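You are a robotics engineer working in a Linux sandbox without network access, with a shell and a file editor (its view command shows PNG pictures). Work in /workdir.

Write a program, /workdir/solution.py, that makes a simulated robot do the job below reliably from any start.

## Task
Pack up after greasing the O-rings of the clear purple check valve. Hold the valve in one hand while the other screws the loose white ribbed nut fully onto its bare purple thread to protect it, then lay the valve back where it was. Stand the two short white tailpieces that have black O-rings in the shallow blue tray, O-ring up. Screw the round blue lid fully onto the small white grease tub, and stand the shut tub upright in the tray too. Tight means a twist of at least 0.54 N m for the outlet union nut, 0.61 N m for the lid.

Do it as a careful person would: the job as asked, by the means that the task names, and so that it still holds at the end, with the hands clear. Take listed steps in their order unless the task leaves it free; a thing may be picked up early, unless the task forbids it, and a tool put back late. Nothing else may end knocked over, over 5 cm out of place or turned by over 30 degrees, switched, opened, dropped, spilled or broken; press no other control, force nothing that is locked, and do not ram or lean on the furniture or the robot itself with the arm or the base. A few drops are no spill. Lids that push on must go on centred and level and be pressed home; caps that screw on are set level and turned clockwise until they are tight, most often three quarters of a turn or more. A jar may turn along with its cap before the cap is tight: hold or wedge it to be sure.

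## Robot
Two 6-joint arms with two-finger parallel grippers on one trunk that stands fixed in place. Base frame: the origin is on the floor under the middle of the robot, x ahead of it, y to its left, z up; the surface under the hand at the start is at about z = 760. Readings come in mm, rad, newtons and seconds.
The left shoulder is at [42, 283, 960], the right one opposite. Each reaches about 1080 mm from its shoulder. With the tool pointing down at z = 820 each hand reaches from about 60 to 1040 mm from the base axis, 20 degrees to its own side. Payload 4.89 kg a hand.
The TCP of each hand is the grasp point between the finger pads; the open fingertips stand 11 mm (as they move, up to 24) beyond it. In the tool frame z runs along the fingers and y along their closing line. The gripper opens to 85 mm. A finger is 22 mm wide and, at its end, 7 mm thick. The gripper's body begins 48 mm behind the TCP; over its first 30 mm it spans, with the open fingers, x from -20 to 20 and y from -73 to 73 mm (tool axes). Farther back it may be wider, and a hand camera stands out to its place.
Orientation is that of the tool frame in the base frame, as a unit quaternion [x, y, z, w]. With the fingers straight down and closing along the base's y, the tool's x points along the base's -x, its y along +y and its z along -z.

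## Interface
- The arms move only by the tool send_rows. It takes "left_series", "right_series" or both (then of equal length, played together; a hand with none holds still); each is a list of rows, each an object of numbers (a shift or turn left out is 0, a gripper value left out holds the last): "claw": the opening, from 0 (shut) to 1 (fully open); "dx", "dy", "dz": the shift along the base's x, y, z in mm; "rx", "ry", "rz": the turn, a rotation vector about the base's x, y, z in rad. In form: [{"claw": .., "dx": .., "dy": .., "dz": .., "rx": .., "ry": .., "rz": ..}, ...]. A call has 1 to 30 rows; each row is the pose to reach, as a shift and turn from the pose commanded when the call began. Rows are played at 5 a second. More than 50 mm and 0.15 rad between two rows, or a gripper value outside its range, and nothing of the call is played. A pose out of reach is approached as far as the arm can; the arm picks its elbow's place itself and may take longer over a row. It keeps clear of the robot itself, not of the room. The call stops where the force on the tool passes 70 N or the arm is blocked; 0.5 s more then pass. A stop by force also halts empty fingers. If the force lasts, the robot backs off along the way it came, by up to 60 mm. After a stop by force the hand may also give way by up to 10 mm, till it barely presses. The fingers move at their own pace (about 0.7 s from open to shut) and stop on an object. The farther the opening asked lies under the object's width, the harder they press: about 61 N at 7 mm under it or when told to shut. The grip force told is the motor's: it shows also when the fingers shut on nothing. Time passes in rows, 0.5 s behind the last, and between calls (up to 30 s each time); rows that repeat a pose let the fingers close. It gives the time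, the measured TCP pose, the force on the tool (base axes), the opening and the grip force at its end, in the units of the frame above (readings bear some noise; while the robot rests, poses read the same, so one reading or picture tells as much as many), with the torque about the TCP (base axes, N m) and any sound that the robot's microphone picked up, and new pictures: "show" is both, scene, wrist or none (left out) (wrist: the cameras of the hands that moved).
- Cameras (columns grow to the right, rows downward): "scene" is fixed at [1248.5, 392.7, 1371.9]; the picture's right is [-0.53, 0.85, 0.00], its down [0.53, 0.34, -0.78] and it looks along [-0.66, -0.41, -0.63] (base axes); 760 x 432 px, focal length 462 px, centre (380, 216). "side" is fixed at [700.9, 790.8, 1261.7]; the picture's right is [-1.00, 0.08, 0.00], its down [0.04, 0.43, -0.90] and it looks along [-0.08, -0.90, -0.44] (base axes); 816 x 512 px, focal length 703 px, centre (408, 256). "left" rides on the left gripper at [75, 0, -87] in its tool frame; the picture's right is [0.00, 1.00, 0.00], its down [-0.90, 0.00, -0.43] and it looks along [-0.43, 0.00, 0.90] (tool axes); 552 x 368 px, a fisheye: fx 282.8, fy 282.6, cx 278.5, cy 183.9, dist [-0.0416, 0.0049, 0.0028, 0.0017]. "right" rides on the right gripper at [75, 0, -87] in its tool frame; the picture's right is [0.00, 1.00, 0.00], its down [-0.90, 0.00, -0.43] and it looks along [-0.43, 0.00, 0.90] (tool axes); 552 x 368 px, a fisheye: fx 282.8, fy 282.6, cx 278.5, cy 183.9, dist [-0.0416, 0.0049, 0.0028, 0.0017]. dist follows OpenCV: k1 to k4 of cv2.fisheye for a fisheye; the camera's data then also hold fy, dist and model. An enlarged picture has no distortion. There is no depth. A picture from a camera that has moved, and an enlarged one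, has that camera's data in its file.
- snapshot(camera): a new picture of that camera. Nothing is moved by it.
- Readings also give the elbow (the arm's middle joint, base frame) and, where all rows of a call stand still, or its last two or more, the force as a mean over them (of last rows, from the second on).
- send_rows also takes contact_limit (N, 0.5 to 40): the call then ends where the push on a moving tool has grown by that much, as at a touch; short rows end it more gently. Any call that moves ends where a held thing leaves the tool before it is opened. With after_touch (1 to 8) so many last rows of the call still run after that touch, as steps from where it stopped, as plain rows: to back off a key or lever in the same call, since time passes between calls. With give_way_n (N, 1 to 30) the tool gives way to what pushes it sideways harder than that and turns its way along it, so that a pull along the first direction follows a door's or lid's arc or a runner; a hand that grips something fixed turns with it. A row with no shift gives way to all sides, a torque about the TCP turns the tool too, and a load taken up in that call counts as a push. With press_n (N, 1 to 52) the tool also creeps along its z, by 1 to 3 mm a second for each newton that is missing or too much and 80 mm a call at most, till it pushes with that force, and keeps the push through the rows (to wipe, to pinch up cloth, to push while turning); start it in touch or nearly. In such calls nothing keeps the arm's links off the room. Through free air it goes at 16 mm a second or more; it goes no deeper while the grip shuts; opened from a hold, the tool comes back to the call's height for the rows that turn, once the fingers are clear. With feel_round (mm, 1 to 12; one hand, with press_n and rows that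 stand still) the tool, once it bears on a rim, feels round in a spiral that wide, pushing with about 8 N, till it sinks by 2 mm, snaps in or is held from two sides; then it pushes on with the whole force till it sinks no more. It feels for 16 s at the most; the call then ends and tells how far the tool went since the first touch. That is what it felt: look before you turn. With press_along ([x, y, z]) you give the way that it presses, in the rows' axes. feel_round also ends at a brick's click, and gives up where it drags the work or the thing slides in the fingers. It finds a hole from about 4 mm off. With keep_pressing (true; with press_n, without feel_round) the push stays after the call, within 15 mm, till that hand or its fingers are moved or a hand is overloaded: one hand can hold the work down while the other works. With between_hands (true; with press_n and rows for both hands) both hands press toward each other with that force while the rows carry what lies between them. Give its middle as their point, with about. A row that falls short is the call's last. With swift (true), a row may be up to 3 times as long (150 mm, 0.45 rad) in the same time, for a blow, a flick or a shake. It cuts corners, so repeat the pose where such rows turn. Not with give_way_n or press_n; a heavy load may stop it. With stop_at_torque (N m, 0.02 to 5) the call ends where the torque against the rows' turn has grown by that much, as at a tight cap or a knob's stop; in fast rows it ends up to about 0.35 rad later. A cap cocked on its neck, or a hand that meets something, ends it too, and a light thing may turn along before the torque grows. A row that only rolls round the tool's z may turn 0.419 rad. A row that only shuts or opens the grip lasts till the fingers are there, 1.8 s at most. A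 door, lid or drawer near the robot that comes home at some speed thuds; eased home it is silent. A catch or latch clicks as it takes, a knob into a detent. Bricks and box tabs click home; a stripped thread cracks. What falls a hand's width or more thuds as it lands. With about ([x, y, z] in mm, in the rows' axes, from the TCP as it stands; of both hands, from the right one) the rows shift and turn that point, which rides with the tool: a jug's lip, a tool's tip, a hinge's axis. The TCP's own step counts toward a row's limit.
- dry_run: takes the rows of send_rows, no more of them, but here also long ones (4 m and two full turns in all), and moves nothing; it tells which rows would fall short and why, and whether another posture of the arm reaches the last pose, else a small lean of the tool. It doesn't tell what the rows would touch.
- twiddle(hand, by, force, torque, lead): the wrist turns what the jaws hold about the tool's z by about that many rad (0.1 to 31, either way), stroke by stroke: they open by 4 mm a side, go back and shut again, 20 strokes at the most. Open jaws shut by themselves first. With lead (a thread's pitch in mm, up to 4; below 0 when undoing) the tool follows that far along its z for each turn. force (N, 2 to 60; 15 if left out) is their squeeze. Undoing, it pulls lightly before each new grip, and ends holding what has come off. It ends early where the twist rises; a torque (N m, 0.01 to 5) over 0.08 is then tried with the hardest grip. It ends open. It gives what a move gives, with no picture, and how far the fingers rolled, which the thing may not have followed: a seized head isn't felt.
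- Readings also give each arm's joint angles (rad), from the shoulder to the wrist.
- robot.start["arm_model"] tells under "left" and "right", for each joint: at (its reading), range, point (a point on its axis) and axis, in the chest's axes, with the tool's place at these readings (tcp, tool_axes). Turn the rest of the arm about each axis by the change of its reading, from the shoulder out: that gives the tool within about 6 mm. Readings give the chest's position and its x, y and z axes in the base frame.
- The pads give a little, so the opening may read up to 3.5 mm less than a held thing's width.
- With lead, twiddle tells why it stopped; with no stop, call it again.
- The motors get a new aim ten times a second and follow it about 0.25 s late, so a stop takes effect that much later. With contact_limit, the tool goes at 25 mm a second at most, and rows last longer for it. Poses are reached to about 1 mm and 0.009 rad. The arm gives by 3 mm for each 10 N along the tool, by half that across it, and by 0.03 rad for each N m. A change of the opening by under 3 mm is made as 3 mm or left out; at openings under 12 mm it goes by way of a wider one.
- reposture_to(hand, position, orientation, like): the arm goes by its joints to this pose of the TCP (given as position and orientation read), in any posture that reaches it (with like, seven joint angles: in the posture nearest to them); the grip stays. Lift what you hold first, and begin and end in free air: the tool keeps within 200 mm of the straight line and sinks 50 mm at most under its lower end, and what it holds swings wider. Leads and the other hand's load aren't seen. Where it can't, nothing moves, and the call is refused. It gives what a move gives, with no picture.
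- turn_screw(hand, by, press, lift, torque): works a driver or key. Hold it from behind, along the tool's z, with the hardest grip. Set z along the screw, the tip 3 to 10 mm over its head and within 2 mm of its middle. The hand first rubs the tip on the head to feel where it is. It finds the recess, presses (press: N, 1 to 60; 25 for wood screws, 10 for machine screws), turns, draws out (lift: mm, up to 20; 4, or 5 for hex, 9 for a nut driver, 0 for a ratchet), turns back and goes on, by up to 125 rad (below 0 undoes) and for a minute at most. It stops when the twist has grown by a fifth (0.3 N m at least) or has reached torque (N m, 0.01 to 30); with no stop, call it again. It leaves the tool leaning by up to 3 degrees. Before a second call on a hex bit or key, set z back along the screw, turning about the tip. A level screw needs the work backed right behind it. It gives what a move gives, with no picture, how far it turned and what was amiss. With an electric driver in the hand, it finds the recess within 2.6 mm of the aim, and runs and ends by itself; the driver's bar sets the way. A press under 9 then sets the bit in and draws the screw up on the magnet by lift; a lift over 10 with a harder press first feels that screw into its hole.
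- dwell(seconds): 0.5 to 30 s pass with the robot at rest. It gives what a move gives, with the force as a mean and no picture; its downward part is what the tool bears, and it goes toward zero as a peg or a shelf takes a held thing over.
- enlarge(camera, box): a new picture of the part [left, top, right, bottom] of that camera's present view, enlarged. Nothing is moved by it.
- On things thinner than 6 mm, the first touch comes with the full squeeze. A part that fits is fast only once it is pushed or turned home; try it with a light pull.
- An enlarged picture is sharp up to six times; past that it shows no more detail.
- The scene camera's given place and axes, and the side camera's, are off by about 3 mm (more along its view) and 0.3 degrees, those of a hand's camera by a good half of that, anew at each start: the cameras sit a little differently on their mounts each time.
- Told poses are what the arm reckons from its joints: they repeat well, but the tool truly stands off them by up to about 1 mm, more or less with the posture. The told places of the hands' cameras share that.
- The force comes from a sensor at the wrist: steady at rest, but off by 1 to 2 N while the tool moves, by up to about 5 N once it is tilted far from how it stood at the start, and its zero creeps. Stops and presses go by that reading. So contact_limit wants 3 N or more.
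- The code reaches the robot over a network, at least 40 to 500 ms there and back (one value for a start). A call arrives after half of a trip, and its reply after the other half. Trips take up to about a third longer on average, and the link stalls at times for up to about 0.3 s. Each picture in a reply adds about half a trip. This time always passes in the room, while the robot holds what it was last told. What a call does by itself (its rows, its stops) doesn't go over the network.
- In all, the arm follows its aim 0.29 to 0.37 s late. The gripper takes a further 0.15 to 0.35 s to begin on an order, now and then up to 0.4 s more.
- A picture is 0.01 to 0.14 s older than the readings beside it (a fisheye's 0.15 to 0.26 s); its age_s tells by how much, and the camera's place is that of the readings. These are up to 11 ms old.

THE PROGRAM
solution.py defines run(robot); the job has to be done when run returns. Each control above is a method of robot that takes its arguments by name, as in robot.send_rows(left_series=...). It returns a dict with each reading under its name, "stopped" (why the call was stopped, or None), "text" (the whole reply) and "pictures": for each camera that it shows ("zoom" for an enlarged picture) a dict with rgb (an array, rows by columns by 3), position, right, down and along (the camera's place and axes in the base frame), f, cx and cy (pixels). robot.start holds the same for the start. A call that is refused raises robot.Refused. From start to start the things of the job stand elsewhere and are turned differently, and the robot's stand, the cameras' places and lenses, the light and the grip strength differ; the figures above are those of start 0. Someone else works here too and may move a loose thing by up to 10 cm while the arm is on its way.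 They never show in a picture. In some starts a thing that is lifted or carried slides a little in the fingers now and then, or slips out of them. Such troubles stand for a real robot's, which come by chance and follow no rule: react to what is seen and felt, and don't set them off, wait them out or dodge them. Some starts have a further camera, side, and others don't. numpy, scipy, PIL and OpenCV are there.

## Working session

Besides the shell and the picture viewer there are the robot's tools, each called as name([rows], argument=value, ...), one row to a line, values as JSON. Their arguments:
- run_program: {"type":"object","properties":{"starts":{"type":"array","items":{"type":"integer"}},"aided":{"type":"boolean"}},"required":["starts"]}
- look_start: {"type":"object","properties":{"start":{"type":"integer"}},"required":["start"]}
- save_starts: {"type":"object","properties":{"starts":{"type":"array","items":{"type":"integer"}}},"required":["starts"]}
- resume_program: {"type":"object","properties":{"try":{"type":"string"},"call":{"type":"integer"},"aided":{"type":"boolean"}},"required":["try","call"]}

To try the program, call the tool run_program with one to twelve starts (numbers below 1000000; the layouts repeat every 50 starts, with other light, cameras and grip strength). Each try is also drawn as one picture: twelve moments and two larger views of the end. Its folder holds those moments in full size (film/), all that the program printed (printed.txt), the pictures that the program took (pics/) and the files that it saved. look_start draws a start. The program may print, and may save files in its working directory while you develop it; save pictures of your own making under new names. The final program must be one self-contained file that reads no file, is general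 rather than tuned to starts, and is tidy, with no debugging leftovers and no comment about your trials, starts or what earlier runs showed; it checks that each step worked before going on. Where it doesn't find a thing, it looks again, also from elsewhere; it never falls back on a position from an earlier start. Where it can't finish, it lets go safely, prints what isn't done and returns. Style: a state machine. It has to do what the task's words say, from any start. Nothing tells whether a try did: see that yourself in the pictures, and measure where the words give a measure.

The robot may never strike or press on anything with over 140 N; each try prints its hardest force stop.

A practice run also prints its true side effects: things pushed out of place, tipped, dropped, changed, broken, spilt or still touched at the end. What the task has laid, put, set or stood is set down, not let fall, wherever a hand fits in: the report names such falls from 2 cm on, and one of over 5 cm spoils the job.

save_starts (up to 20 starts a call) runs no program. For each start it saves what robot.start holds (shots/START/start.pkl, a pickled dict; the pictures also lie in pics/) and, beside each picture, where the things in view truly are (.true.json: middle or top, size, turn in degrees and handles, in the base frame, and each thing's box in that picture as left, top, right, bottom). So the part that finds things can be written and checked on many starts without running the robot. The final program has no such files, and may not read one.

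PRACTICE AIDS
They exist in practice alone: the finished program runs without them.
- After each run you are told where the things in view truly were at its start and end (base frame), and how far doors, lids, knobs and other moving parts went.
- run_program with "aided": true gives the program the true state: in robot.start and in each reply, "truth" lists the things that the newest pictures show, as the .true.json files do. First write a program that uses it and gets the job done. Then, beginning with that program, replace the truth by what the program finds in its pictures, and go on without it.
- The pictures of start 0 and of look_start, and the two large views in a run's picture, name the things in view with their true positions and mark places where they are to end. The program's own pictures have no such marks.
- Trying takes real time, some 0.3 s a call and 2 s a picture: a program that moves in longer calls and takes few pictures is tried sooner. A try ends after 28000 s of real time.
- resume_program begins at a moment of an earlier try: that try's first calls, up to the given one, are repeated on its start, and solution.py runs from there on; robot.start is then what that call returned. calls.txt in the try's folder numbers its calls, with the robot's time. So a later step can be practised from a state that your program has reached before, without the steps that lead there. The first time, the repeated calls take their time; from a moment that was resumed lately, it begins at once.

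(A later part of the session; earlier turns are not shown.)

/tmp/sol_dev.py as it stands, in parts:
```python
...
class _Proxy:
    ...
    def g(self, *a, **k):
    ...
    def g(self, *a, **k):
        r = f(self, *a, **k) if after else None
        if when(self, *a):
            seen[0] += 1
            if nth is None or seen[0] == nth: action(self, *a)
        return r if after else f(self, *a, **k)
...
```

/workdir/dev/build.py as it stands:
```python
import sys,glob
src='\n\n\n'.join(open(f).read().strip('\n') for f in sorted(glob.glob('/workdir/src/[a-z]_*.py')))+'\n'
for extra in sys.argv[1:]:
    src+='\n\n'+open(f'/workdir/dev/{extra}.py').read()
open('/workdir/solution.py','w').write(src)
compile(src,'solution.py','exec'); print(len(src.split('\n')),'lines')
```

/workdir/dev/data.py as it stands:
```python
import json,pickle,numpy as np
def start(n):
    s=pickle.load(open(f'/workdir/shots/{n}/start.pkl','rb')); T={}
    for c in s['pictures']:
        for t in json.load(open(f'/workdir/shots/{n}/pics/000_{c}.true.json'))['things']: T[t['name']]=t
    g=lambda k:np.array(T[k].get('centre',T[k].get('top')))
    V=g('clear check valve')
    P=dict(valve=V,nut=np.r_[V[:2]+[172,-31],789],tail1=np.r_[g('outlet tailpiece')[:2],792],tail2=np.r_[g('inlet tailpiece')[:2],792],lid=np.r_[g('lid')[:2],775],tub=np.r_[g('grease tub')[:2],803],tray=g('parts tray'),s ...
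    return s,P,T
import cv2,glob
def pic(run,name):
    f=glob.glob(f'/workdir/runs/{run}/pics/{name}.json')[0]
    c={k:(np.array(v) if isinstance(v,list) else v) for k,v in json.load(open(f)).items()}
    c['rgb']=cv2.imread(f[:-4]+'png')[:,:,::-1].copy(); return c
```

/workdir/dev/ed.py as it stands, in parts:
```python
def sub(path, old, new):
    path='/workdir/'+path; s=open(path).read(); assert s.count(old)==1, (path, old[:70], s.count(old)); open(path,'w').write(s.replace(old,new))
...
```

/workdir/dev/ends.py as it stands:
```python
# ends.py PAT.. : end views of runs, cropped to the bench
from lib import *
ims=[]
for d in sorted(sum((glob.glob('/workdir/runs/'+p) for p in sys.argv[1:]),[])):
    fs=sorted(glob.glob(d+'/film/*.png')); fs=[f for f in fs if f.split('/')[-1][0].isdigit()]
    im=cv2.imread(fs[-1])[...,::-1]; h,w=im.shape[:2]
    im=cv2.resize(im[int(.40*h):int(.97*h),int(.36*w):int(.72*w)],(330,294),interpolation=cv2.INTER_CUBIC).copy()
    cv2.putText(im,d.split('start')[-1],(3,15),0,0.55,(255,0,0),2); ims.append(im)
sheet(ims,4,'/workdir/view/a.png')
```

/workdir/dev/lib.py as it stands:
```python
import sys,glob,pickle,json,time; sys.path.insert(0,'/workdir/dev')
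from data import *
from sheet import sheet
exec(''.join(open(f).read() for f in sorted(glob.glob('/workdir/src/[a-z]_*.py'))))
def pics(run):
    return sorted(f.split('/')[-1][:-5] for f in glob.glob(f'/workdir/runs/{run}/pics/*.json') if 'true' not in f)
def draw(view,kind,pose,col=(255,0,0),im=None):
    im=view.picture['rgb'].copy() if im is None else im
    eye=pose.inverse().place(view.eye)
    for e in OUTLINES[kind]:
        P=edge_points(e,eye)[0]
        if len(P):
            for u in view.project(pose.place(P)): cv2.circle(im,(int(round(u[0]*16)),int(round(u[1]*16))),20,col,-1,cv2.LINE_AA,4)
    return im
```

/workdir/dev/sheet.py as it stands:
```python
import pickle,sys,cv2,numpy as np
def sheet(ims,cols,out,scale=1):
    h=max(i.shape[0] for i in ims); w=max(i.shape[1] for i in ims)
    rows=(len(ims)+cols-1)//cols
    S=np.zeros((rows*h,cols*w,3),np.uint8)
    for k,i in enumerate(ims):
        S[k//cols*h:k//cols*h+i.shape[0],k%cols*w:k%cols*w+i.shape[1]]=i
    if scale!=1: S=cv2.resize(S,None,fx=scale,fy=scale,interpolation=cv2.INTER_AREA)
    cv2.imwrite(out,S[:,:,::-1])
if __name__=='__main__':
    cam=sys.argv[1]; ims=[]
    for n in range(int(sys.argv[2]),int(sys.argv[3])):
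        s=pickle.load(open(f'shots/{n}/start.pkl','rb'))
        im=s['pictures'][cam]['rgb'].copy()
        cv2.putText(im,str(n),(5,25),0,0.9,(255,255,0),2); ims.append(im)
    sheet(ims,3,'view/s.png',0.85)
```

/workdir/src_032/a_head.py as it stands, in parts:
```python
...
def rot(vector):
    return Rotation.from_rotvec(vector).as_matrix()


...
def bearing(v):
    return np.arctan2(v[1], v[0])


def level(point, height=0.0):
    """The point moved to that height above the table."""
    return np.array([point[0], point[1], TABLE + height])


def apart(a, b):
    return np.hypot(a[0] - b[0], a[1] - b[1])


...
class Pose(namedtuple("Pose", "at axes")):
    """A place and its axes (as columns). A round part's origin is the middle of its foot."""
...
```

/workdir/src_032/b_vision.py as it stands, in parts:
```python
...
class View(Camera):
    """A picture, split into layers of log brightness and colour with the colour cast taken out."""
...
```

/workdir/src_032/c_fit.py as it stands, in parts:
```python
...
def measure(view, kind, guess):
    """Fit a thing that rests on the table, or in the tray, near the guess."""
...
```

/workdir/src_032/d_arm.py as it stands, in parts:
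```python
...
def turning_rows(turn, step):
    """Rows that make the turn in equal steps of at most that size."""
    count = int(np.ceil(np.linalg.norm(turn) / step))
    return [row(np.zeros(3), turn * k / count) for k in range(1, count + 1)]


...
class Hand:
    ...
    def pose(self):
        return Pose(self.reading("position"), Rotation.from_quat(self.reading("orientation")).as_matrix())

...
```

View /workdir/view/b.png

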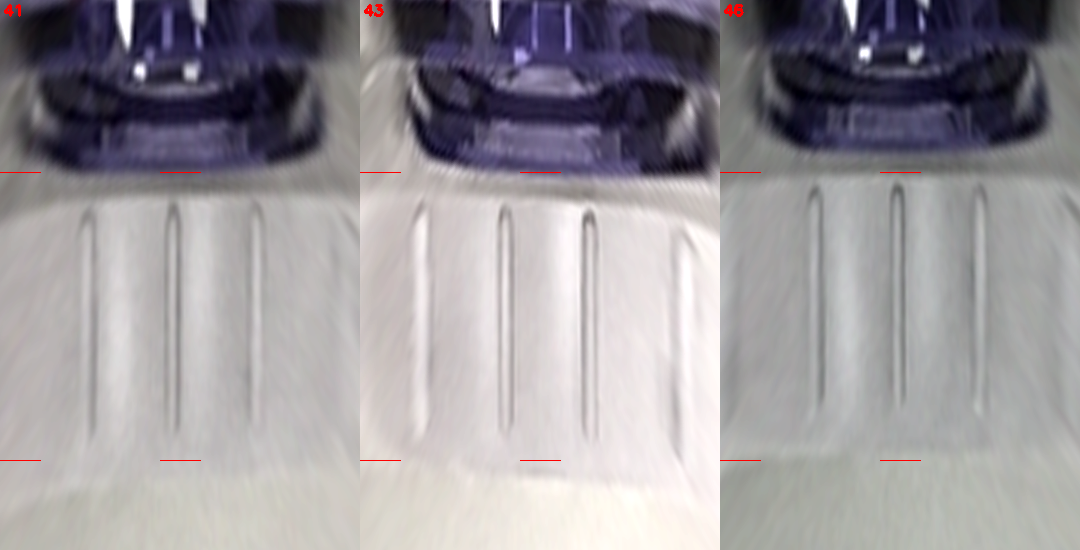

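View /workdir/view/a.png

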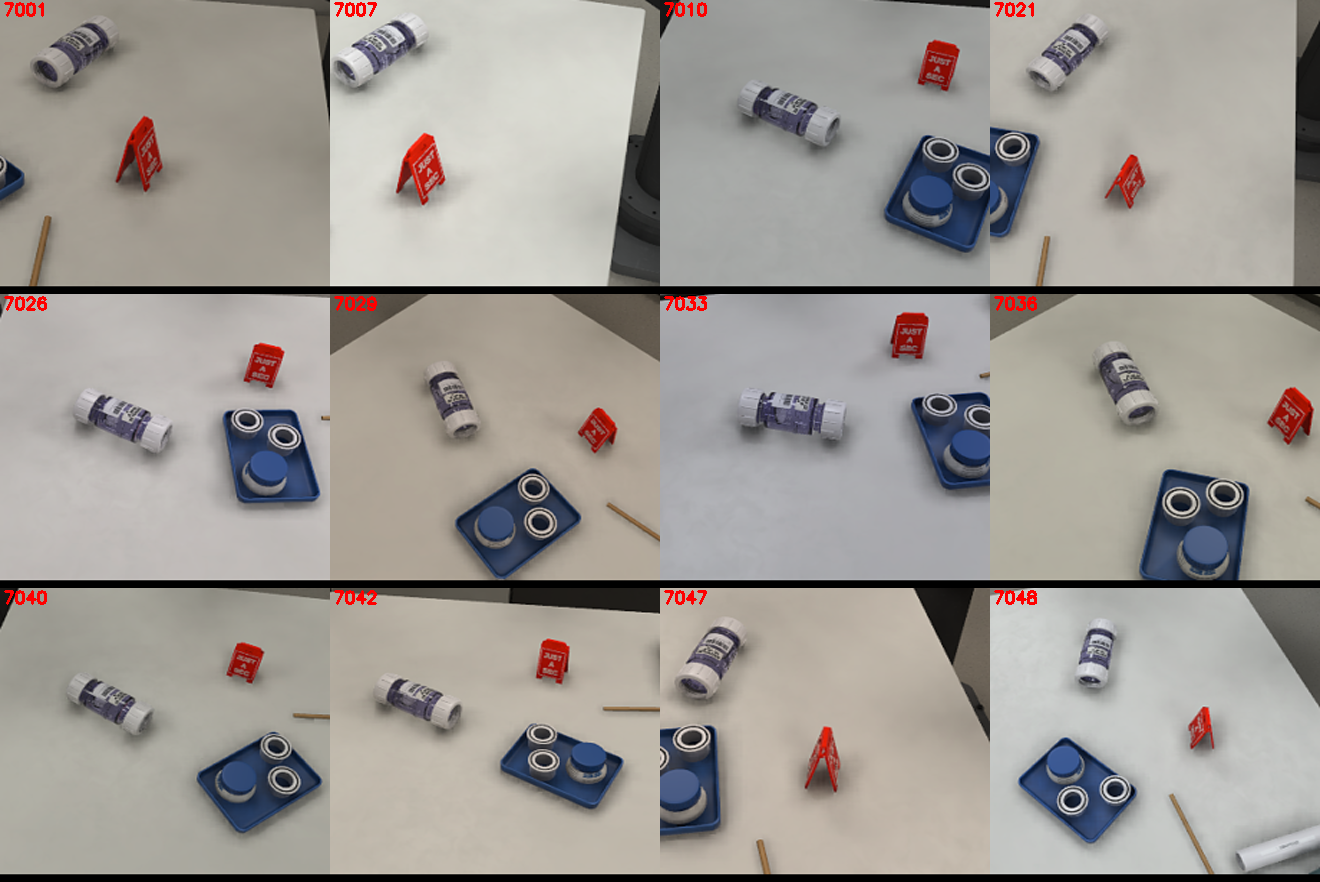

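```bash
cd /workdir; python - <<'E'
import sys; sys.path.insert(0,'dev')
from ed import sub
sub('src/d_arm.py', "    count = int(np.ceil(np.linalg.norm(turn) / step))\n", "    count = max(1, int(np.ceil(np.linalg.norm(turn) / step)))\n")
E
python dev/build.py; python dev/names.py; diff final_034.py solution.py; cp solution.py final_036.py
```

```text
1972 lines
undefined []
unused []
self attrs unknown {'at'}
long lines []
469c469
<     count = int(np.ceil(np.linalg.norm(turn) / step))
---
>     count = max(1, int(np.ceil(np.linalg.norm(turn) / step)))
```

run_program(starts=[7010,7047])

```text
start 7010: the program ran to its end; ended at 501 s after 255 calls; force stops 0; side effects: none; picture: runs/036_start7010/film.png
truly, at the start (base frame, mm): clear check valve middle [691.0, -54.0, 791.0], turned 111.0 degrees; outlet tailpiece middle [820.0, -184.0, 776.0], turned 45.0 degrees; parts tray top [936.0, 29.0, 764.0], turned 115.0 degrees; inlet tailpiece middle [707.0, 99.0, 776.0], turned 45.0 degrees; grease tub middle [398.0, 16.0, 781.0], turned -39.0 degrees; lid middle [587.0, 120.0, 767.0], turned 45.0 degrees; inlet o-ring middle [707.0, 99.0, 791.0], turned 45.0 degrees; desk sign back leaf middle [756.0, 212.0, 807.0], turned to 0.0 degrees (shut -20.0, open 0.0); red desk sign middle [766.0, 194.0, 807.0], turned 29.0 degrees; inlet union nut middle [634.0, -76.0, 791.0], turned -69.0 degrees; outlet o-ring middle [820.0, -184.0, 791.0], turned 45.0 degrees; outlet union nut middle [863.0, -85.0, 774.0], turned 45.0 degrees
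truly, at the end (base frame, mm): clear check valve middle [692.0, -56.0, 791.0], turned 111.0 degrees; outlet tailpiece middle [892.0, 64.0, 780.0], turned 85.0 degrees; parts tray top [936.0, 29.0, 764.0], turned 115.0 degrees; inlet tailpiece middle [952.0, 60.0, 780.0], turned 13.0 degrees; grease tub middle [940.0, -11.0, 785.0], turned -163.0 degrees; desk sign back leaf middle [756.0, 212.0, 807.0], turned to 0.0 degrees (shut -20.0, open 0.0); inlet union nut middle [635.0, -78.0, 791.0], turned -69.0 degrees; red desk sign middle [766.0, 194.0, 807.0], turned 29.0 degrees
truly, parts that move: desk sign back leaf turns from -20 (shut) to 0 (open) degrees: 0 at the start, 0 to 0 on the way, 0 at the end; gauge needle turns from 0 (shut) to 240 (open) degrees: -0 at the start, -0 to -0 on the way, -0 at the end; valve flap turns from 0 (shut) to 50 (open) degrees: -0 at the start, -0 to -0 on the way, -0 at the end
the nut is tight at 0.84 N m
take_lid: the lid has slid too deep between the fingers
the lid is tight at 0.90 N m
done: the valve is capped and back; the tailpieces and the shut tub stand in the tray

start 7047: the program ran to its end; ended at 459 s after 238 calls; force stops 0; side effects: none; picture: runs/036_start7047/film.png
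truly, at the start (base frame, mm): clear check valve middle [691.0, -54.0, 791.0], turned 111.0 degrees; outlet tailpiece middle [820.0, -184.0, 776.0], turned 45.0 degrees; parts tray top [891.0, 56.0, 764.0], turned 45.0 degrees; inlet tailpiece middle [707.0, 99.0, 776.0], turned 45.0 degrees; grease tub middle [560.0, 225.0, 781.0], turned -144.0 degrees; desk sign back leaf middle [756.0, 212.0, 807.0], turned to 0.0 degrees (shut -20.0, open 0.0); lid middle [587.0, 120.0, 767.0], turned 45.0 degrees; red desk sign middle [766.0, 194.0, 807.0], turned 29.0 degrees; inlet o-ring middle [707.0, 99.0, 791.0], turned 45.0 degrees; inlet union nut middle [634.0, -76.0, 791.0], turned -69.0 degrees; outlet o-ring middle [820.0, -184.0, 791.0], turned 45.0 degrees; outlet union nut middle [863.0, -85.0, 774.0], turned 45.0 degrees; long pipe stub middle [892.0, 396.0, 777.0], turned -134.0 degrees
truly, at the end (base frame, mm): clear check valve middle [691.0, -58.0, 791.0], turned 110.0 degrees; outlet tailpiece middle [837.0, 40.0, 780.0], turned -47.0 degrees; parts tray top [891.0, 56.0, 764.0], turned 45.0 degrees; inlet tailpiece middle [897.0, 25.0, 780.0], turned -46.0 degrees; grease tub middle [909.0, 92.0, 785.0], turned 88.0 degrees; desk sign back leaf middle [756.0, 212.0, 807.0], turned to 0.0 degrees (shut -20.0, open 0.0); inlet union nut middle [633.0, -79.0, 791.0], turned -70.0 degrees; red desk sign middle [766.0, 194.0, 807.0], turned 29.0 degrees
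truly, parts that move: desk sign back leaf turns from -20 (shut) to 0 (open) degrees: 0 at the start, 0 to 0 on the way, 0 at the end; gauge needle turns from 0 (shut) to 240 (open) degrees: -0 at the start, -0 to -0 on the way, -0 at the end; valve flap turns from 0 (shut) to 50 (open) degrees: -0 at the start, -0 to -0 on the way, -0 at the end
the nut is tight at 0.84 N m
the lid is tight at 0.91 N m
done: the valve is capped and back; the tailpieces and the shut tub stand in the tray
```

run_program(starts=[81341,52943,66744,90145,23846,47249,38502,71208,64418,15920,29727,84630])

```text
start 81341: the program ran to its end; ended at 472 s after 236 calls; force stops 0; side effects: none; picture: runs/037_start81341/film.png
truly, at the start (base frame, mm): clear check valve middle [691.0, -54.0, 791.0], turned 111.0 degrees; outlet tailpiece middle [820.0, -184.0, 776.0], turned 45.0 degrees; parts tray top [966.0, 66.0, 764.0], turned 21.0 degrees; inlet tailpiece middle [707.0, 99.0, 776.0], turned 45.0 degrees; grease tub middle [412.0, 52.0, 781.0], turned -148.0 degrees; inlet union nut middle [634.0, -76.0, 791.0], turned -69.0 degrees; lid middle [587.0, 120.0, 767.0], turned 45.0 degrees; desk sign back leaf middle [756.0, 212.0, 807.0], turned to 0.0 degrees (shut -20.0, open 0.0); red desk sign middle [766.0, 194.0, 807.0], turned 29.0 degrees; inlet o-ring middle [707.0, 99.0, 791.0], turned 45.0 degrees; outlet o-ring middle [820.0, -184.0, 791.0], turned 45.0 degrees
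truly, at the end (base frame, mm): clear check valve middle [693.0, -51.0, 791.0], turned 112.0 degrees; outlet tailpiece middle [909.0, 75.0, 780.0], turned 66.0 degrees; parts tray top [966.0, 66.0, 764.0], turned 21.0 degrees; inlet tailpiece middle [954.0, 36.0, 780.0], turned -65.0 degrees; grease tub middle [997.0, 92.0, 785.0], turned 88.0 degrees; desk sign back leaf middle [756.0, 212.0, 807.0], turned to 0.0 degrees (shut -20.0, open 0.0); inlet union nut middle [636.0, -73.0, 792.0], turned -68.0 degrees; red desk sign middle [766.0, 194.0, 807.0], turned 29.0 degrees
truly, parts that move: desk sign back leaf turns from -20 (shut) to 0 (open) degrees: 0 at the start, 0 to 0 on the way, 0 at the end; gauge needle turns from 0 (shut) to 240 (open) degrees: -0 at the start, -0 to -0 on the way, -0 at the end; valve flap turns from 0 (shut) to 50 (open) degrees: -0 at the start, -0 to -0 on the way, -0 at the end
the nut is tight at 0.93 N m
the lid is tight at 0.95 N m
done: the valve is capped and back; the tailpieces and the shut tub stand in the tray

start 52943: the program ran to its end; ended at 500 s after 233 calls; force stops 0; side effects: none; picture: runs/037_start52943/film.png
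truly, at the start (base frame, mm): clear check valve middle [691.0, -54.0, 791.0], turned 111.0 degrees; outlet tailpiece middle [820.0, -184.0, 776.0], turned 45.0 degrees; parts tray top [933.0, 94.0, 764.0], turned 21.0 degrees; inlet tailpiece middle [707.0, 99.0, 776.0], turned 45.0 degrees; grease tub middle [442.0, 117.0, 781.0], turned -10.0 degrees; lid middle [587.0, 120.0, 767.0], turned 45.0 degrees; desk sign back leaf middle [756.0, 212.0, 807.0], turned to 0.0 degrees (shut -20.0, open 0.0); red desk sign middle [766.0, 194.0, 807.0], turned 29.0 degrees; inlet o-ring middle [707.0, 99.0, 791.0], turned 45.0 degrees; inlet union nut middle [634.0, -76.0, 791.0], turned -69.0 degrees; outlet o-ring middle [820.0, -184.0, 791.0], turned 45.0 degrees
truly, at the end (base frame, mm): clear check valve middle [695.0, -56.0, 791.0], turned 111.0 degrees; outlet tailpiece middle [928.0, 64.0, 780.0], turned 66.0 degrees; parts tray top [933.0, 94.0, 764.0], turned 21.0 degrees; inlet tailpiece middle [876.0, 97.0, 780.0], turned 45.0 degrees; grease tub middle [965.0, 122.0, 785.0], turned -62.0 degrees; desk sign back leaf middle [756.0, 212.0, 807.0], turned to 0.0 degrees (shut -20.0, open 0.0); inlet union nut middle [638.0, -78.0, 791.0], turned -69.0 degrees; red desk sign middle [766.0, 194.0, 807.0], turned 29.0 degrees
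truly, parts that move: desk sign back leaf turns from -20 (shut) to 0 (open) degrees: 0 at the start, 0 to 0 on the way, 0 at the end; gauge needle turns from 0 (shut) to 240 (open) degrees: -0 at the start, -0 to -0 on the way, -0 at the end; valve flap turns from 0 (shut) to 50 (open) degrees: -0 at the start, -0 to -0 on the way, -0 at the end
the nut is tight at 0.86 N m
the lid is tight at 0.91 N m
done: the valve is capped and back; the tailpieces and the shut tub stand in the tray

start 66744: the program ran to its end; ended at 784 s after 356 calls; force stops 0; side effects: none; picture: runs/037_start66744/film.png
truly, at the start (base frame, mm): clear check valve middle [691.0, -54.0, 791.0], turned 111.0 degrees; outlet tailpiece middle [820.0, -184.0, 776.0], turned 45.0 degrees; parts tray top [940.0, 77.0, 764.0], turned -101.0 degrees; inlet tailpiece middle [707.0, 99.0, 776.0], turned 45.0 degrees; grease tub middle [479.0, -87.0, 781.0], turned -175.0 degrees; desk sign back leaf middle [756.0, 212.0, 807.0], turned to 0.0 degrees (shut -20.0, open 0.0); red desk sign middle [766.0, 194.0, 807.0], turned 29.0 degrees; lid middle [587.0, 120.0, 767.0], turned 45.0 degrees; inlet o-ring middle [707.0, 99.0, 791.0], turned 45.0 degrees; outlet o-ring middle [820.0, -184.0, 791.0], turned 45.0 degrees; inlet union nut middle [634.0, -76.0, 791.0], turned -69.0 degrees; long pipe stub middle [892.0, 396.0, 777.0], turned -134.0 degrees; outlet union nut middle [863.0, -85.0, 774.0], turned 45.0 degrees; wooden dowel middle [955.0, 283.0, 764.0], turned 51.0 degrees
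truly, at the end (base frame, mm): clear check valve middle [693.0, -55.0, 791.0], turned 111.0 degrees; outlet tailpiece middle [968.0, 83.0, 780.0], turned 24.0 degrees; parts tray top [942.0, 77.0, 764.0], turned -101.0 degrees; inlet tailpiece middle [939.0, 136.0, 780.0], turned 154.0 degrees; grease tub middle [918.0, 38.0, 785.0], turned 8.0 degrees; desk sign back leaf middle [756.0, 212.0, 807.0], turned to 0.0 degrees (shut -20.0, open 0.0); inlet union nut middle [635.0, -77.0, 791.0], turned -69.0 degrees; red desk sign middle [766.0, 194.0, 807.0], turned 29.0 degrees
truly, parts that move: desk sign back leaf turns from -20 (shut) to 0 (open) degrees: 0 at the start, 0 to 0 on the way, 0 at the end; gauge needle turns from 0 (shut) to 240 (open) degrees: -0 at the start, -0 to -0 on the way, -0 at the end; valve flap turns from 0 (shut) to 50 (open) degrees: -0 at the start, -0 to -0 on the way, -0 at the end
the nut is tight at 0.89 N m
take_lid: the left hand did not get to [ 521. -147.  873.]: stopped in row 9 (left hand): the held thing left the tool; the commanded pose is now the measured one
recover: the lid slipped out of the left hand
the lid is tight at 0.91 N m
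stow: the tub slipped out of the left hand
done: the valve is capped and back; the tailpieces and the shut tub stand in the tray

start 90145: the program ran to its end; ended at 519 s after 241 calls; force stops 0; side effects: none; picture: runs/037_start90145/film.png
truly, at the start (base frame, mm): clear check valve middle [655.0, -89.0, 791.0], turned 111.0 degrees; outlet tailpiece middle [785.0, -219.0, 776.0], turned 45.0 degrees; parts tray top [901.0, 23.0, 764.0], turned -101.0 degrees; inlet tailpiece middle [672.0, 64.0, 776.0], turned 45.0 degrees; grease tub middle [412.0, -54.0, 781.0], turned -29.0 degrees; inlet union nut middle [598.0, -111.0, 791.0], turned -69.0 degrees; outlet o-ring middle [785.0, -219.0, 791.0], turned 45.0 degrees; desk sign back leaf middle [721.0, 177.0, 807.0], turned to 0.0 degrees (shut -20.0, open 0.0); red desk sign middle [731.0, 159.0, 807.0], turned 29.0 degrees; inlet o-ring middle [672.0, 64.0, 791.0], turned 45.0 degrees; lid middle [552.0, 85.0, 767.0], turned 45.0 degrees; outlet union nut middle [827.0, -120.0, 774.0], turned 45.0 degrees; gauge needle middle [856.0, 487.0, 876.0], turned to -0.0 degrees (shut 0.0, open 240.0); long pipe stub middle [856.0, 361.0, 777.0], turned -134.0 degrees
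truly, at the end (base frame, mm): clear check valve middle [660.0, -93.0, 791.0], turned 111.0 degrees; outlet tailpiece middle [918.0, -35.0, 780.0], turned -75.0 degrees; parts tray top [901.0, 23.0, 764.0], turned -101.0 degrees; inlet tailpiece middle [872.0, 6.0, 780.0], turned 5.0 degrees; grease tub middle [918.0, 58.0, 785.0], turned -166.0 degrees; inlet union nut middle [603.0, -115.0, 791.0], turned -69.0 degrees; desk sign back leaf middle [721.0, 177.0, 807.0], turned to 0.0 degrees (shut -20.0, open 0.0); red desk sign middle [731.0, 159.0, 807.0], turned 29.0 degrees; outlet union nut middle [717.0, -71.0, 792.0], turned 111.0 degrees; gauge needle middle [856.0, 487.0, 876.0], turned to -0.0 degrees (shut 0.0, open 240.0)
truly, parts that move: desk sign back leaf turns from -20 (shut) to 0 (open) degrees: 0 at the start, 0 to 0 on the way, 0 at the end; gauge needle turns from 0 (shut) to 240 (open) degrees: -0 at the start, -0 to -0 on the way, -0 at the end; valve flap turns from 0 (shut) to 50 (open) degrees: -0 at the start, -0 to -0 on the way, -0 at the end
the nut is tight at 0.82 N m
the lid is tight at 0.91 N m
done: the valve is capped and back; the tailpieces and the shut tub stand in the tray

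start 23846: the program ran to its end; ended at 448 s after 232 calls; force stops 0; side effects: none; picture: runs/037_start23846/film.png
truly, at the start (base frame, mm): clear check valve middle [691.0, -54.0, 791.0], turned 111.0 degrees; outlet tailpiece middle [820.0, -184.0, 776.0], turned 45.0 degrees; parts tray top [945.0, 32.0, 764.0], turned -70.0 degrees; inlet tailpiece middle [707.0, 99.0, 776.0], turned 45.0 degrees; grease tub middle [575.0, -213.0, 781.0], turned 54.0 degrees; lid middle [587.0, 120.0, 767.0], turned 45.0 degrees; outlet o-ring middle [820.0, -184.0, 791.0], turned 45.0 degrees; inlet o-ring middle [707.0, 99.0, 791.0], turned 45.0 degrees; desk sign back leaf middle [756.0, 212.0, 807.0], turned to 0.0 degrees (shut -20.0, open 0.0); red desk sign middle [766.0, 194.0, 807.0], turned 29.0 degrees; inlet union nut middle [634.0, -76.0, 791.0], turned -69.0 degrees; outlet union nut middle [863.0, -85.0, 774.0], turned 45.0 degrees
truly, at the end (base frame, mm): clear check valve middle [693.0, -57.0, 791.0], turned 111.0 degrees; outlet tailpiece middle [900.0, 74.0, 780.0], turned 95.0 degrees; parts tray top [945.0, 32.0, 764.0], turned -70.0 degrees; inlet tailpiece middle [961.0, 64.0, 780.0], turned 5.0 degrees; grease tub middle [947.0, -7.0, 785.0], turned -45.0 degrees; desk sign back leaf middle [756.0, 212.0, 807.0], turned to 0.0 degrees (shut -20.0, open 0.0); inlet union nut middle [636.0, -79.0, 791.0], turned -69.0 degrees; red desk sign middle [766.0, 194.0, 807.0], turned 29.0 degrees
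truly, parts that move: desk sign back leaf turns from -20 (shut) to 0 (open) degrees: 0 at the start, 0 to 0 on the way, 0 at the end; gauge needle turns from 0 (shut) to 240 (open) degrees: -0 at the start, -0 to -0 on the way, -0 at the end; valve flap turns from 0 (shut) to 50 (open) degrees: -0 at the start, -0 to -0 on the way, -0 at the end
the nut is tight at 0.83 N m
the lid is tight at 0.91 N m
done: the valve is capped and back; the tailpieces and the shut tub stand in the tray

start 47249: the program ran to its end; ended at 471 s after 234 calls; force stops 0; side effects: none; picture: runs/037_start47249/film.png
truly, at the start (base frame, mm): clear check valve middle [691.0, -54.0, 791.0], turned 111.0 degrees; outlet tailpiece middle [820.0, -184.0, 776.0], turned 45.0 degrees; parts tray top [919.0, 59.0, 764.0], turned -13.0 degrees; inlet tailpiece middle [707.0, 99.0, 776.0], turned 45.0 degrees; grease tub middle [555.0, 1.0, 781.0], turned 102.0 degrees; lid middle [587.0, 120.0, 767.0], turned 45.0 degrees; inlet union nut middle [634.0, -76.0, 791.0], turned -69.0 degrees; inlet o-ring middle [707.0, 99.0, 791.0], turned 45.0 degrees; desk sign back leaf middle [756.0, 212.0, 807.0], turned to 0.0 degrees (shut -20.0, open 0.0); red desk sign middle [766.0, 194.0, 807.0], turned 29.0 degrees; outlet o-ring middle [820.0, -184.0, 791.0], turned 45.0 degrees
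truly, at the end (base frame, mm): clear check valve middle [690.0, -54.0, 791.0], turned 111.0 degrees; outlet tailpiece middle [876.0, 96.0, 780.0], turned 55.0 degrees; parts tray top [919.0, 59.0, 764.0], turned -13.0 degrees; inlet tailpiece middle [895.0, 37.0, 780.0], turned -95.0 degrees; grease tub middle [960.0, 65.0, 785.0], turned 49.0 degrees; desk sign back leaf middle [756.0, 212.0, 807.0], turned to 0.0 degrees (shut -20.0, open 0.0); inlet union nut middle [633.0, -76.0, 791.0], turned -69.0 degrees; red desk sign middle [766.0, 194.0, 807.0], turned 29.0 degrees
truly, parts that move: desk sign back leaf turns from -20 (shut) to 0 (open) degrees: 0 at the start, 0 to 0 on the way, 0 at the end; gauge needle turns from 0 (shut) to 240 (open) degrees: -0 at the start, -0 to -0 on the way, -0 at the end; valve flap turns from 0 (shut) to 50 (open) degrees: -0 at the start, -0 to -0 on the way, -0 at the end
the nut is tight at 0.84 N m
the lid is tight at 0.90 N m
done: the valve is capped and back; the tailpieces and the shut tub stand in the tray

start 38502: the program ran to its end; ended at 471 s after 238 calls; force stops 0; side effects: none; picture: runs/037_start38502/film.png
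truly, at the start (base frame, mm): clear check valve middle [655.0, -89.0, 791.0], turned 111.0 degrees; outlet tailpiece middle [785.0, -219.0, 776.0], turned 45.0 degrees; parts tray top [881.0, 34.0, 764.0], turned -43.0 degrees; inlet tailpiece middle [672.0, 64.0, 776.0], turned 45.0 degrees; grease tub middle [408.0, 12.0, 781.0], turned -31.0 degrees; lid middle [552.0, 85.0, 767.0], turned 45.0 degrees; inlet o-ring middle [672.0, 64.0, 791.0], turned 45.0 degrees; desk sign back leaf middle [721.0, 177.0, 807.0], turned to 0.0 degrees (shut -20.0, open 0.0); red desk sign middle [731.0, 159.0, 807.0], turned 29.0 degrees; inlet union nut middle [598.0, -111.0, 791.0], turned -69.0 degrees; outlet o-ring middle [785.0, -219.0, 791.0], turned 45.0 degrees; blue parts tray middle [881.0, 34.0, 770.0], turned -43.0 degrees
truly, at the end (base frame, mm): clear check valve middle [657.0, -91.0, 791.0], turned 111.0 degrees; outlet tailpiece middle [820.0, 53.0, 780.0], turned -8.0 degrees; parts tray top [875.0, 38.0, 764.0], turned -45.0 degrees; inlet tailpiece middle [875.0, 73.0, 780.0], turned -167.0 degrees; grease tub middle [891.0, 5.0, 785.0], turned -145.0 degrees; inlet union nut middle [600.0, -113.0, 791.0], turned -69.0 degrees; desk sign back leaf middle [721.0, 177.0, 807.0], turned to 0.0 degrees (shut -20.0, open 0.0); red desk sign middle [731.0, 159.0, 807.0], turned 29.0 degrees; outlet union nut middle [714.0, -68.0, 792.0], turned 111.0 degrees; gauge needle middle [856.0, 487.0, 876.0], turned to -0.0 degrees (shut 0.0, open 240.0)
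truly, parts that move: desk sign back leaf turns from -20 (shut) to 0 (open) degrees: 0 at the start, 0 to 0 on the way, 0 at the end; tester bleed button slides from 0 (shut) to 4 (open) mm: -0 at the start, -0 to -0 on the way, -0 at the end; gauge needle turns from 0 (shut) to 240 (open) degrees: -0 at the start, -0 to -0 on the way, -0 at the end; valve flap turns from 0 (shut) to 50 (open) degrees: -0 at the start, -0 to -0 on the way, -0 at the end
the nut is tight at 0.83 N m
the lid is tight at 0.90 N m
done: the valve is capped and back; the tailpieces and the shut tub stand in the tray

start 71208: the program ran to its end; ended at 578 s after 264 calls; force stops 0; side effects: none; picture: runs/037_start71208/film.png
truly, at the start (base frame, mm): clear check valve middle [655.0, -89.0, 791.0], turned 111.0 degrees; outlet tailpiece middle [785.0, -219.0, 776.0], turned 45.0 degrees; parts tray top [895.0, 37.0, 764.0], turned 92.0 degrees; inlet tailpiece middle [672.0, 63.0, 776.0], turned 45.0 degrees; grease tub middle [341.0, 27.0, 781.0], turned -118.0 degrees; desk sign back leaf middle [721.0, 177.0, 807.0], turned to 0.0 degrees (shut -20.0, open 0.0); red desk sign middle [731.0, 159.0, 807.0], turned 29.0 degrees; long pipe stub middle [856.0, 361.0, 777.0], turned -134.0 degrees; inlet o-ring middle [672.0, 63.0, 791.0], turned 45.0 degrees; lid middle [552.0, 85.0, 767.0], turned 45.0 degrees; wooden dowel middle [919.0, 247.0, 764.0], turned 51.0 degrees; inlet union nut middle [598.0, -111.0, 791.0], turned -69.0 degrees; tester bleed button middle [932.0, 496.0, 840.0], slid to -0.0 (shut 0.0, open 4.0); leak tester middle [911.0, 504.0, 835.0], turned 45.0 degrees; tester pump plunger middle [933.0, 563.0, 881.0], slid to -0.0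 (shut 0.0, open 25.0); outlet o-ring middle [785.0, -219.0, 791.0], turned 45.0 degrees
truly, at the end (base frame, mm): clear check valve middle [659.0, -92.0, 791.0], turned 111.0 degrees; outlet tailpiece middle [871.0, -14.0, 780.0], turned 5.0 degrees; parts tray top [895.0, 37.0, 764.0], turned 92.0 degrees; inlet tailpiece middle [922.0, 22.0, 780.0], turned 5.0 degrees; grease tub middle [880.0, 77.0, 785.0], turned -11.0 degrees; inlet union nut middle [602.0, -114.0, 791.0], turned -69.0 degrees; desk sign back leaf middle [721.0, 177.0, 807.0], turned to 0.0 degrees (shut -20.0, open 0.0); red desk sign middle [731.0, 159.0, 807.0], turned 29.0 degrees; outlet union nut middle [716.0, -70.0, 792.0], turned 111.0 degrees; gauge needle middle [856.0, 487.0, 876.0], turned to -0.0 degrees (shut 0.0, open 240.0)
truly, parts that move: desk sign back leaf turns from -20 (shut) to 0 (open) degrees: 0 at the start, 0 to 0 on the way, 0 at the end; tester bleed button slides from 0 (shut) to 4 (open) mm: -0 at the start, -0 to -0 on the way, -0 at the end; tester pump plunger slides from 0 (shut) to 25 (open) mm: -0 at the start, -0 to -0 on the way, -0 at the end; gauge needle turns from 0 (shut) to 240 (open) degrees: -0 at the start, -0 to -0 on the way, -0 at the end; valve flap turns from 0 (shut) to 50 (open) degrees: -0 at the start, -0 to -0 on the way, -0 at the end
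the nut is tight at 0.88 N m
the lid is tight at 0.93 N m
stow: the tub slipped out of the left hand
done: the valve is capped and back; the tailpieces and the shut tub stand in the tray

start 64418: the program ran to its end; ended at 501 s after 234 calls; force stops 0; side effects: none; picture: runs/037_start64418/film.png
truly, at the start (base frame, mm): clear check valve middle [655.0, -89.0, 791.0], turned 111.0 degrees; outlet tailpiece middle [785.0, -219.0, 776.0], turned 45.0 degrees; parts tray top [858.0, 27.0, 764.0], turned 123.0 degrees; inlet tailpiece middle [672.0, 63.0, 776.0], turned 45.0 degrees; grease tub middle [368.0, -104.0, 781.0], turned -149.0 degrees; desk sign back leaf middle [721.0, 177.0, 807.0], turned to 0.0 degrees (shut -20.0, open 0.0); red desk sign middle [731.0, 159.0, 807.0], turned 29.0 degrees; lid middle [552.0, 85.0, 767.0], turned 45.0 degrees; inlet o-ring middle [672.0, 63.0, 791.0], turned 45.0 degrees; outlet o-ring middle [785.0, -219.0, 791.0], turned 45.0 degrees; inlet union nut middle [598.0, -111.0, 791.0], turned -69.0 degrees; valve flap middle [639.0, -95.0, 791.0], turned to -0.0 degrees (shut 0.0, open 50.0); outlet union nut middle [827.0, -120.0, 774.0], turned 45.0 degrees; long pipe stub middle [856.0, 361.0, 777.0], turned -134.0 degrees
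truly, at the end (base frame, mm): clear check valve middle [651.0, -93.0, 791.0], turned 112.0 degrees; outlet tailpiece middle [864.0, -29.0, 780.0], turned 35.0 degrees; parts tray top [858.0, 27.0, 764.0], turned 123.0 degrees; inlet tailpiece middle [889.0, 27.0, 780.0], turned 35.0 degrees; grease tub middle [824.0, 51.0, 785.0], turned 115.0 degrees; inlet union nut middle [594.0, -116.0, 791.0], turned -68.0 degrees; desk sign back leaf middle [721.0, 177.0, 807.0], turned to 0.0 degrees (shut -20.0, open 0.0); valve flap middle [635.0, -99.0, 792.0], turned to -0.0 degrees (shut 0.0, open 50.0); red desk sign middle [731.0, 159.0, 807.0], turned 29.0 degrees; outlet union nut middle [708.0, -70.0, 791.0], turned 112.0 degrees; gauge needle middle [856.0, 487.0, 876.0], turned to -0.0 degrees (shut 0.0, open 240.0)
truly, parts that move: desk sign back leaf turns from -20 (shut) to 0 (open) degrees: 0 at the start, 0 to 0 on the way, 0 at the end; valve flap turns from 0 (shut) to 50 (open) degrees: -0 at the start, -0 to -0 on the way, -0 at the end; gauge needle turns from 0 (shut) to 240 (open) degrees: -0 at the start, -0 to -0 on the way, -0 at the end
the nut is tight at 0.82 N m
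the lid is tight at 0.91 N m
done: the valve is capped and back; the tailpieces and the shut tub stand in the tray

start 15920: the program ran to its end; ended at 516 s after 260 calls; force stops 0; side effects: none; picture: runs/037_start15920/film.png
truly, at the start (base frame, mm): clear check valve middle [726.0, -89.0, 791.0], turned 111.0 degrees; outlet tailpiece middle [856.0, -219.0, 776.0], turned 45.0 degrees; parts tray top [984.0, 14.0, 764.0], turned 53.0 degrees; inlet tailpiece middle [742.0, 63.0, 776.0], turned 45.0 degrees; grease tub middle [650.0, 5.0, 781.0], turned 52.0 degrees; lid middle [622.0, 85.0, 767.0], turned 45.0 degrees; inlet union nut middle [669.0, -111.0, 791.0], turned -69.0 degrees; outlet o-ring middle [856.0, -219.0, 791.0], turned 45.0 degrees; inlet o-ring middle [742.0, 63.0, 791.0], turned 45.0 degrees; desk sign back leaf middle [792.0, 177.0, 807.0], turned to 0.0 degrees (shut -20.0, open 0.0); red desk sign middle [802.0, 159.0, 807.0], turned 29.0 degrees; outlet union nut middle [898.0, -120.0, 774.0], turned 45.0 degrees
truly, at the end (base frame, mm): clear check valve middle [728.0, -89.0, 791.0], turned 111.0 degrees; outlet tailpiece middle [990.0, -21.0, 780.0], turned -55.0 degrees; parts tray top [984.0, 14.0, 764.0], turned 53.0 degrees; inlet tailpiece middle [930.0, -8.0, 780.0], turned 5.0 degrees; grease tub middle [997.0, 52.0, 785.0], turned -62.0 degrees; inlet union nut middle [671.0, -111.0, 791.0], turned -69.0 degrees; desk sign back leaf middle [792.0, 177.0, 807.0], turned to 0.0 degrees (shut -20.0, open 0.0); red desk sign middle [802.0, 159.0, 807.0], turned 29.0 degrees
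truly, parts that move: desk sign back leaf turns from -20 (shut) to 0 (open) degrees: 0 at the start, 0 to 0 on the way, 0 at the end; valve flap turns from 0 (shut) to 50 (open) degrees: -0 at the start, -0 to -0 on the way, -0 at the end; white ball valve handle turns from 90 (shut) to 0 (open) degrees: 0 at the start, 0 to 0 on the way, 0 at the end
take_valve: the right hand cannot reach the nut
the nut is tight at 0.88 N m
the lid is tight at 0.94 N m
done: the valve is capped and back; the tailpieces and the shut tub stand in the tray

start 29727: the program ran to its end; ended at 496 s after 246 calls; force stops 0; side effects: none; picture: runs/037_start29727/film.png
truly, at the start (base frame, mm): clear check valve middle [726.0, -19.0, 791.0], turned 111.0 degrees; outlet tailpiece middle [856.0, -149.0, 776.0], turned 45.0 degrees; parts tray top [926.0, 92.0, 764.0], turned 45.0 degrees; inlet tailpiece middle [742.0, 134.0, 776.0], turned 45.0 degrees; grease tub middle [457.0, -4.0, 781.0], turned 164.0 degrees; lid middle [622.0, 155.0, 767.0], turned 45.0 degrees; desk sign back leaf middle [792.0, 247.0, 807.0], turned to 0.0 degrees (shut -20.0, open 0.0); inlet union nut middle [669.0, -40.0, 791.0], turned -69.0 degrees; inlet o-ring middle [742.0, 134.0, 791.0], turned 45.0 degrees; red desk sign middle [802.0, 230.0, 807.0], turned 29.0 degrees; outlet o-ring middle [856.0, -149.0, 791.0], turned 45.0 degrees
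truly, at the end (base frame, mm): clear check valve middle [726.0, -18.0, 791.0], turned 111.0 degrees; outlet tailpiece middle [872.0, 74.0, 780.0], turned 35.0 degrees; parts tray top [926.0, 92.0, 764.0], turned 45.0 degrees; inlet tailpiece middle [931.0, 61.0, 780.0], turned -44.0 degrees; grease tub middle [946.0, 131.0, 785.0], turned 45.0 degrees; desk sign back leaf middle [792.0, 247.0, 807.0], turned to 0.0 degrees (shut -20.0, open 0.0); red desk sign middle [802.0, 230.0, 807.0], turned 29.0 degrees; inlet union nut middle [669.0, -40.0, 791.0], turned -69.0 degrees
truly, parts that move: desk sign back leaf turns from -20 (shut) to 0 (open) degrees: 0 at the start, 0 to 0 on the way, 0 at the end; valve flap turns from 0 (shut) to 50 (open) degrees: -0 at the start, -0 to -0 on the way, -0 at the end
the nut is tight at 0.83 N m
the lid is tight at 0.95 N m
done: the valve is capped and back; the tailpieces and the shut tub stand in the tray

start 84630: the program ran to its end; ended at 454 s after 226 calls; force stops 0; side effects: none; picture: runs/037_start84630/film.png
truly, at the start (base frame, mm): clear check valve middle [655.0, -89.0, 791.0], turned 111.0 degrees; outlet tailpiece middle [785.0, -219.0, 776.0], turned 45.0 degrees; parts tray top [842.0, 51.0, 764.0], turned -44.0 degrees; inlet tailpiece middle [672.0, 63.0, 776.0], turned 45.0 degrees; grease tub middle [303.0, 28.0, 781.0], turned 153.0 degrees; outlet o-ring middle [785.0, -219.0, 791.0], turned 45.0 degrees; lid middle [552.0, 85.0, 767.0], turned 45.0 degrees; inlet union nut middle [598.0, -111.0, 791.0], turned -69.0 degrees; desk sign back leaf middle [721.0, 177.0, 807.0], turned to 0.0 degrees (shut -20.0, open 0.0); red desk sign middle [731.0, 159.0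, 807.0], turned 29.0 degrees; outlet union nut middle [827.0, -120.0, 774.0], turned 45.0 degrees; inlet o-ring middle [672.0, 63.0, 791.0], turned 45.0 degrees
truly, at the end (base frame, mm): clear check valve middle [658.0, -96.0, 791.0], turned 111.0 degrees; outlet tailpiece middle [860.0, -1.0, 780.0], turned 45.0 degrees; parts tray top [842.0, 51.0, 764.0], turned -44.0 degrees; inlet tailpiece middle [871.0, 60.0, 780.0], turned 126.0 degrees; grease tub middle [802.0, 70.0, 785.0], turned -34.0 degrees; inlet union nut middle [601.0, -118.0, 792.0], turned -69.0 degrees; desk sign back leaf middle [721.0, 177.0, 807.0], turned to 0.0 degrees (shut -20.0, open 0.0); red desk sign middle [731.0, 159.0, 807.0], turned 29.0 degrees; outlet union nut middle [715.0, -74.0, 791.0], turned 111.0 degrees; gauge needle middle [856.0, 487.0, 876.0], turned to -0.0 degrees (shut 0.0, open 240.0)
truly, parts that move: desk sign back leaf turns from -20 (shut) to 0 (open) degrees: 0 at the start, 0 to 0 on the way, 0 at the end; gauge needle turns from 0 (shut) to 240 (open) degrees: -0 at the start, -0 to -0 on the way, -0 at the end; valve flap turns from 0 (shut) to 50 (open) degrees: -0 at the start, -0 to -0 on the way, -0 at the end
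the nut is tight at 0.84 N m
the lid is tight at 0.90 N m
done: the valve is capped and back; the tailpieces and the shut tub stand in the tray
```

```bash
cd /workdir/dev; sed -i 's/int(.40\*h):int(.97\*h),int(.36\*w):int(.72\*w)/int(.33*h):int(1.0*h),int(.22*w):int(.80*w)/; s/(330,294)/(330,217)/' ends.py; python ends.py '036*' '037*'; python t_final.py '03[67]*' | cut -c1-95; python - <<'E'
from lib import *
run='037_start38502'; g=Pose(level([881,34,0]),rot(Z*np.radians(-43)))
for n in pics(run):
    if 'zoom' not in n: continue
    v=View(pic(run,n))
    if apart(v.eye,g.at)<200 and int(n[:3])>120:
        f=measure(v,'tray',g)
        if f.support>0.4: print(n,f.pose.at.round(1),round(np.degrees(bearing(f.pose.axes[:,0])),1),round(f.support,2))
E
```

```text
036_start7010 131_zoom support 0.77 inlet nut edge -47.2 outlet nut edge 47.0 gap 94.2 purple 0
036_start7047 130_zoom support 0.71 inlet nut edge -47.2 outlet nut edge 45.2 gap 92.5 purple 0
037_start15920 165_zoom support 0.74 inlet nut edge -47.2 outlet nut edge 47.0 gap 94.2 purple 
037_start23846 130_zoom support 0.69 inlet nut edge -47.2 outlet nut edge 45.2 gap 92.5 purple 
037_start29727 147_zoom support 0.71 inlet nut edge -47.2 outlet nut edge 47.0 gap 94.2 purple 
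037_start38502 130_zoom support 0.73 inlet nut edge -47.2 outlet nut edge 49.5 gap 96.8 purple 
037_start47249 128_zoom support 0.65 inlet nut edge -47.2 outlet nut edge 47.2 gap 94.5 purple 
037_start52943 134_zoom support 0.79 inlet nut edge -47.5 outlet nut edge 47.2 gap 94.8 purple 
037_start64418 133_zoom support 0.74 inlet nut edge -47.2 outlet nut edge 47.2 gap 94.5 purple 
037_start66744 131_zoom support 0.67 inlet nut edge -47.2 outlet nut edge 47.2 gap 94.5 purple 
037_start71208 134_zoom support 0.71 inlet nut edge -47.5 outlet nut edge 47.2 gap 94.8 purple 
037_start81341 138_zoom support 0.74 inlet nut edge -47.2 outlet nut edge 47.5 gap 94.8 purple 
037_start84630 125_zoom support 0.76 inlet nut edge -47.5 outlet nut edge 49.5 gap 97.0 purple 
037_start90145 142_zoom support 0.71 inlet nut edge -47.2 outlet nut edge 47.2 gap 94.5 purple 
143_zoom [879.2  32.2 759. ] -43.4 0.72
145_zoom [878.9  31.9 759.5] -43.5 0.61
153_zoom [879.6  32.6 760. ] -43.3 0.57
164_zoom [881.   31.2 758. ] -43.5 0.82
166_zoom [881.8  32.3 760. ] -43.5 0.63
174_zoom [875.   35.8 760. ] -45.1 0.73
260_zoom [873.2  38.1 759. ] -45.0 0.83
262_zoom [873.2  38.2 759.2] -45.0 0.8
269_zoom [873.6  38.1 759.2] -45.0 0.73
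272_zoom [875.2  37.7 758.5] -44.9 0.97
274_zoom [875.3  37.9 760. ] -44.9 0.7
275_zoom [874.9  38.2 759.4] -44.9 0.73
```

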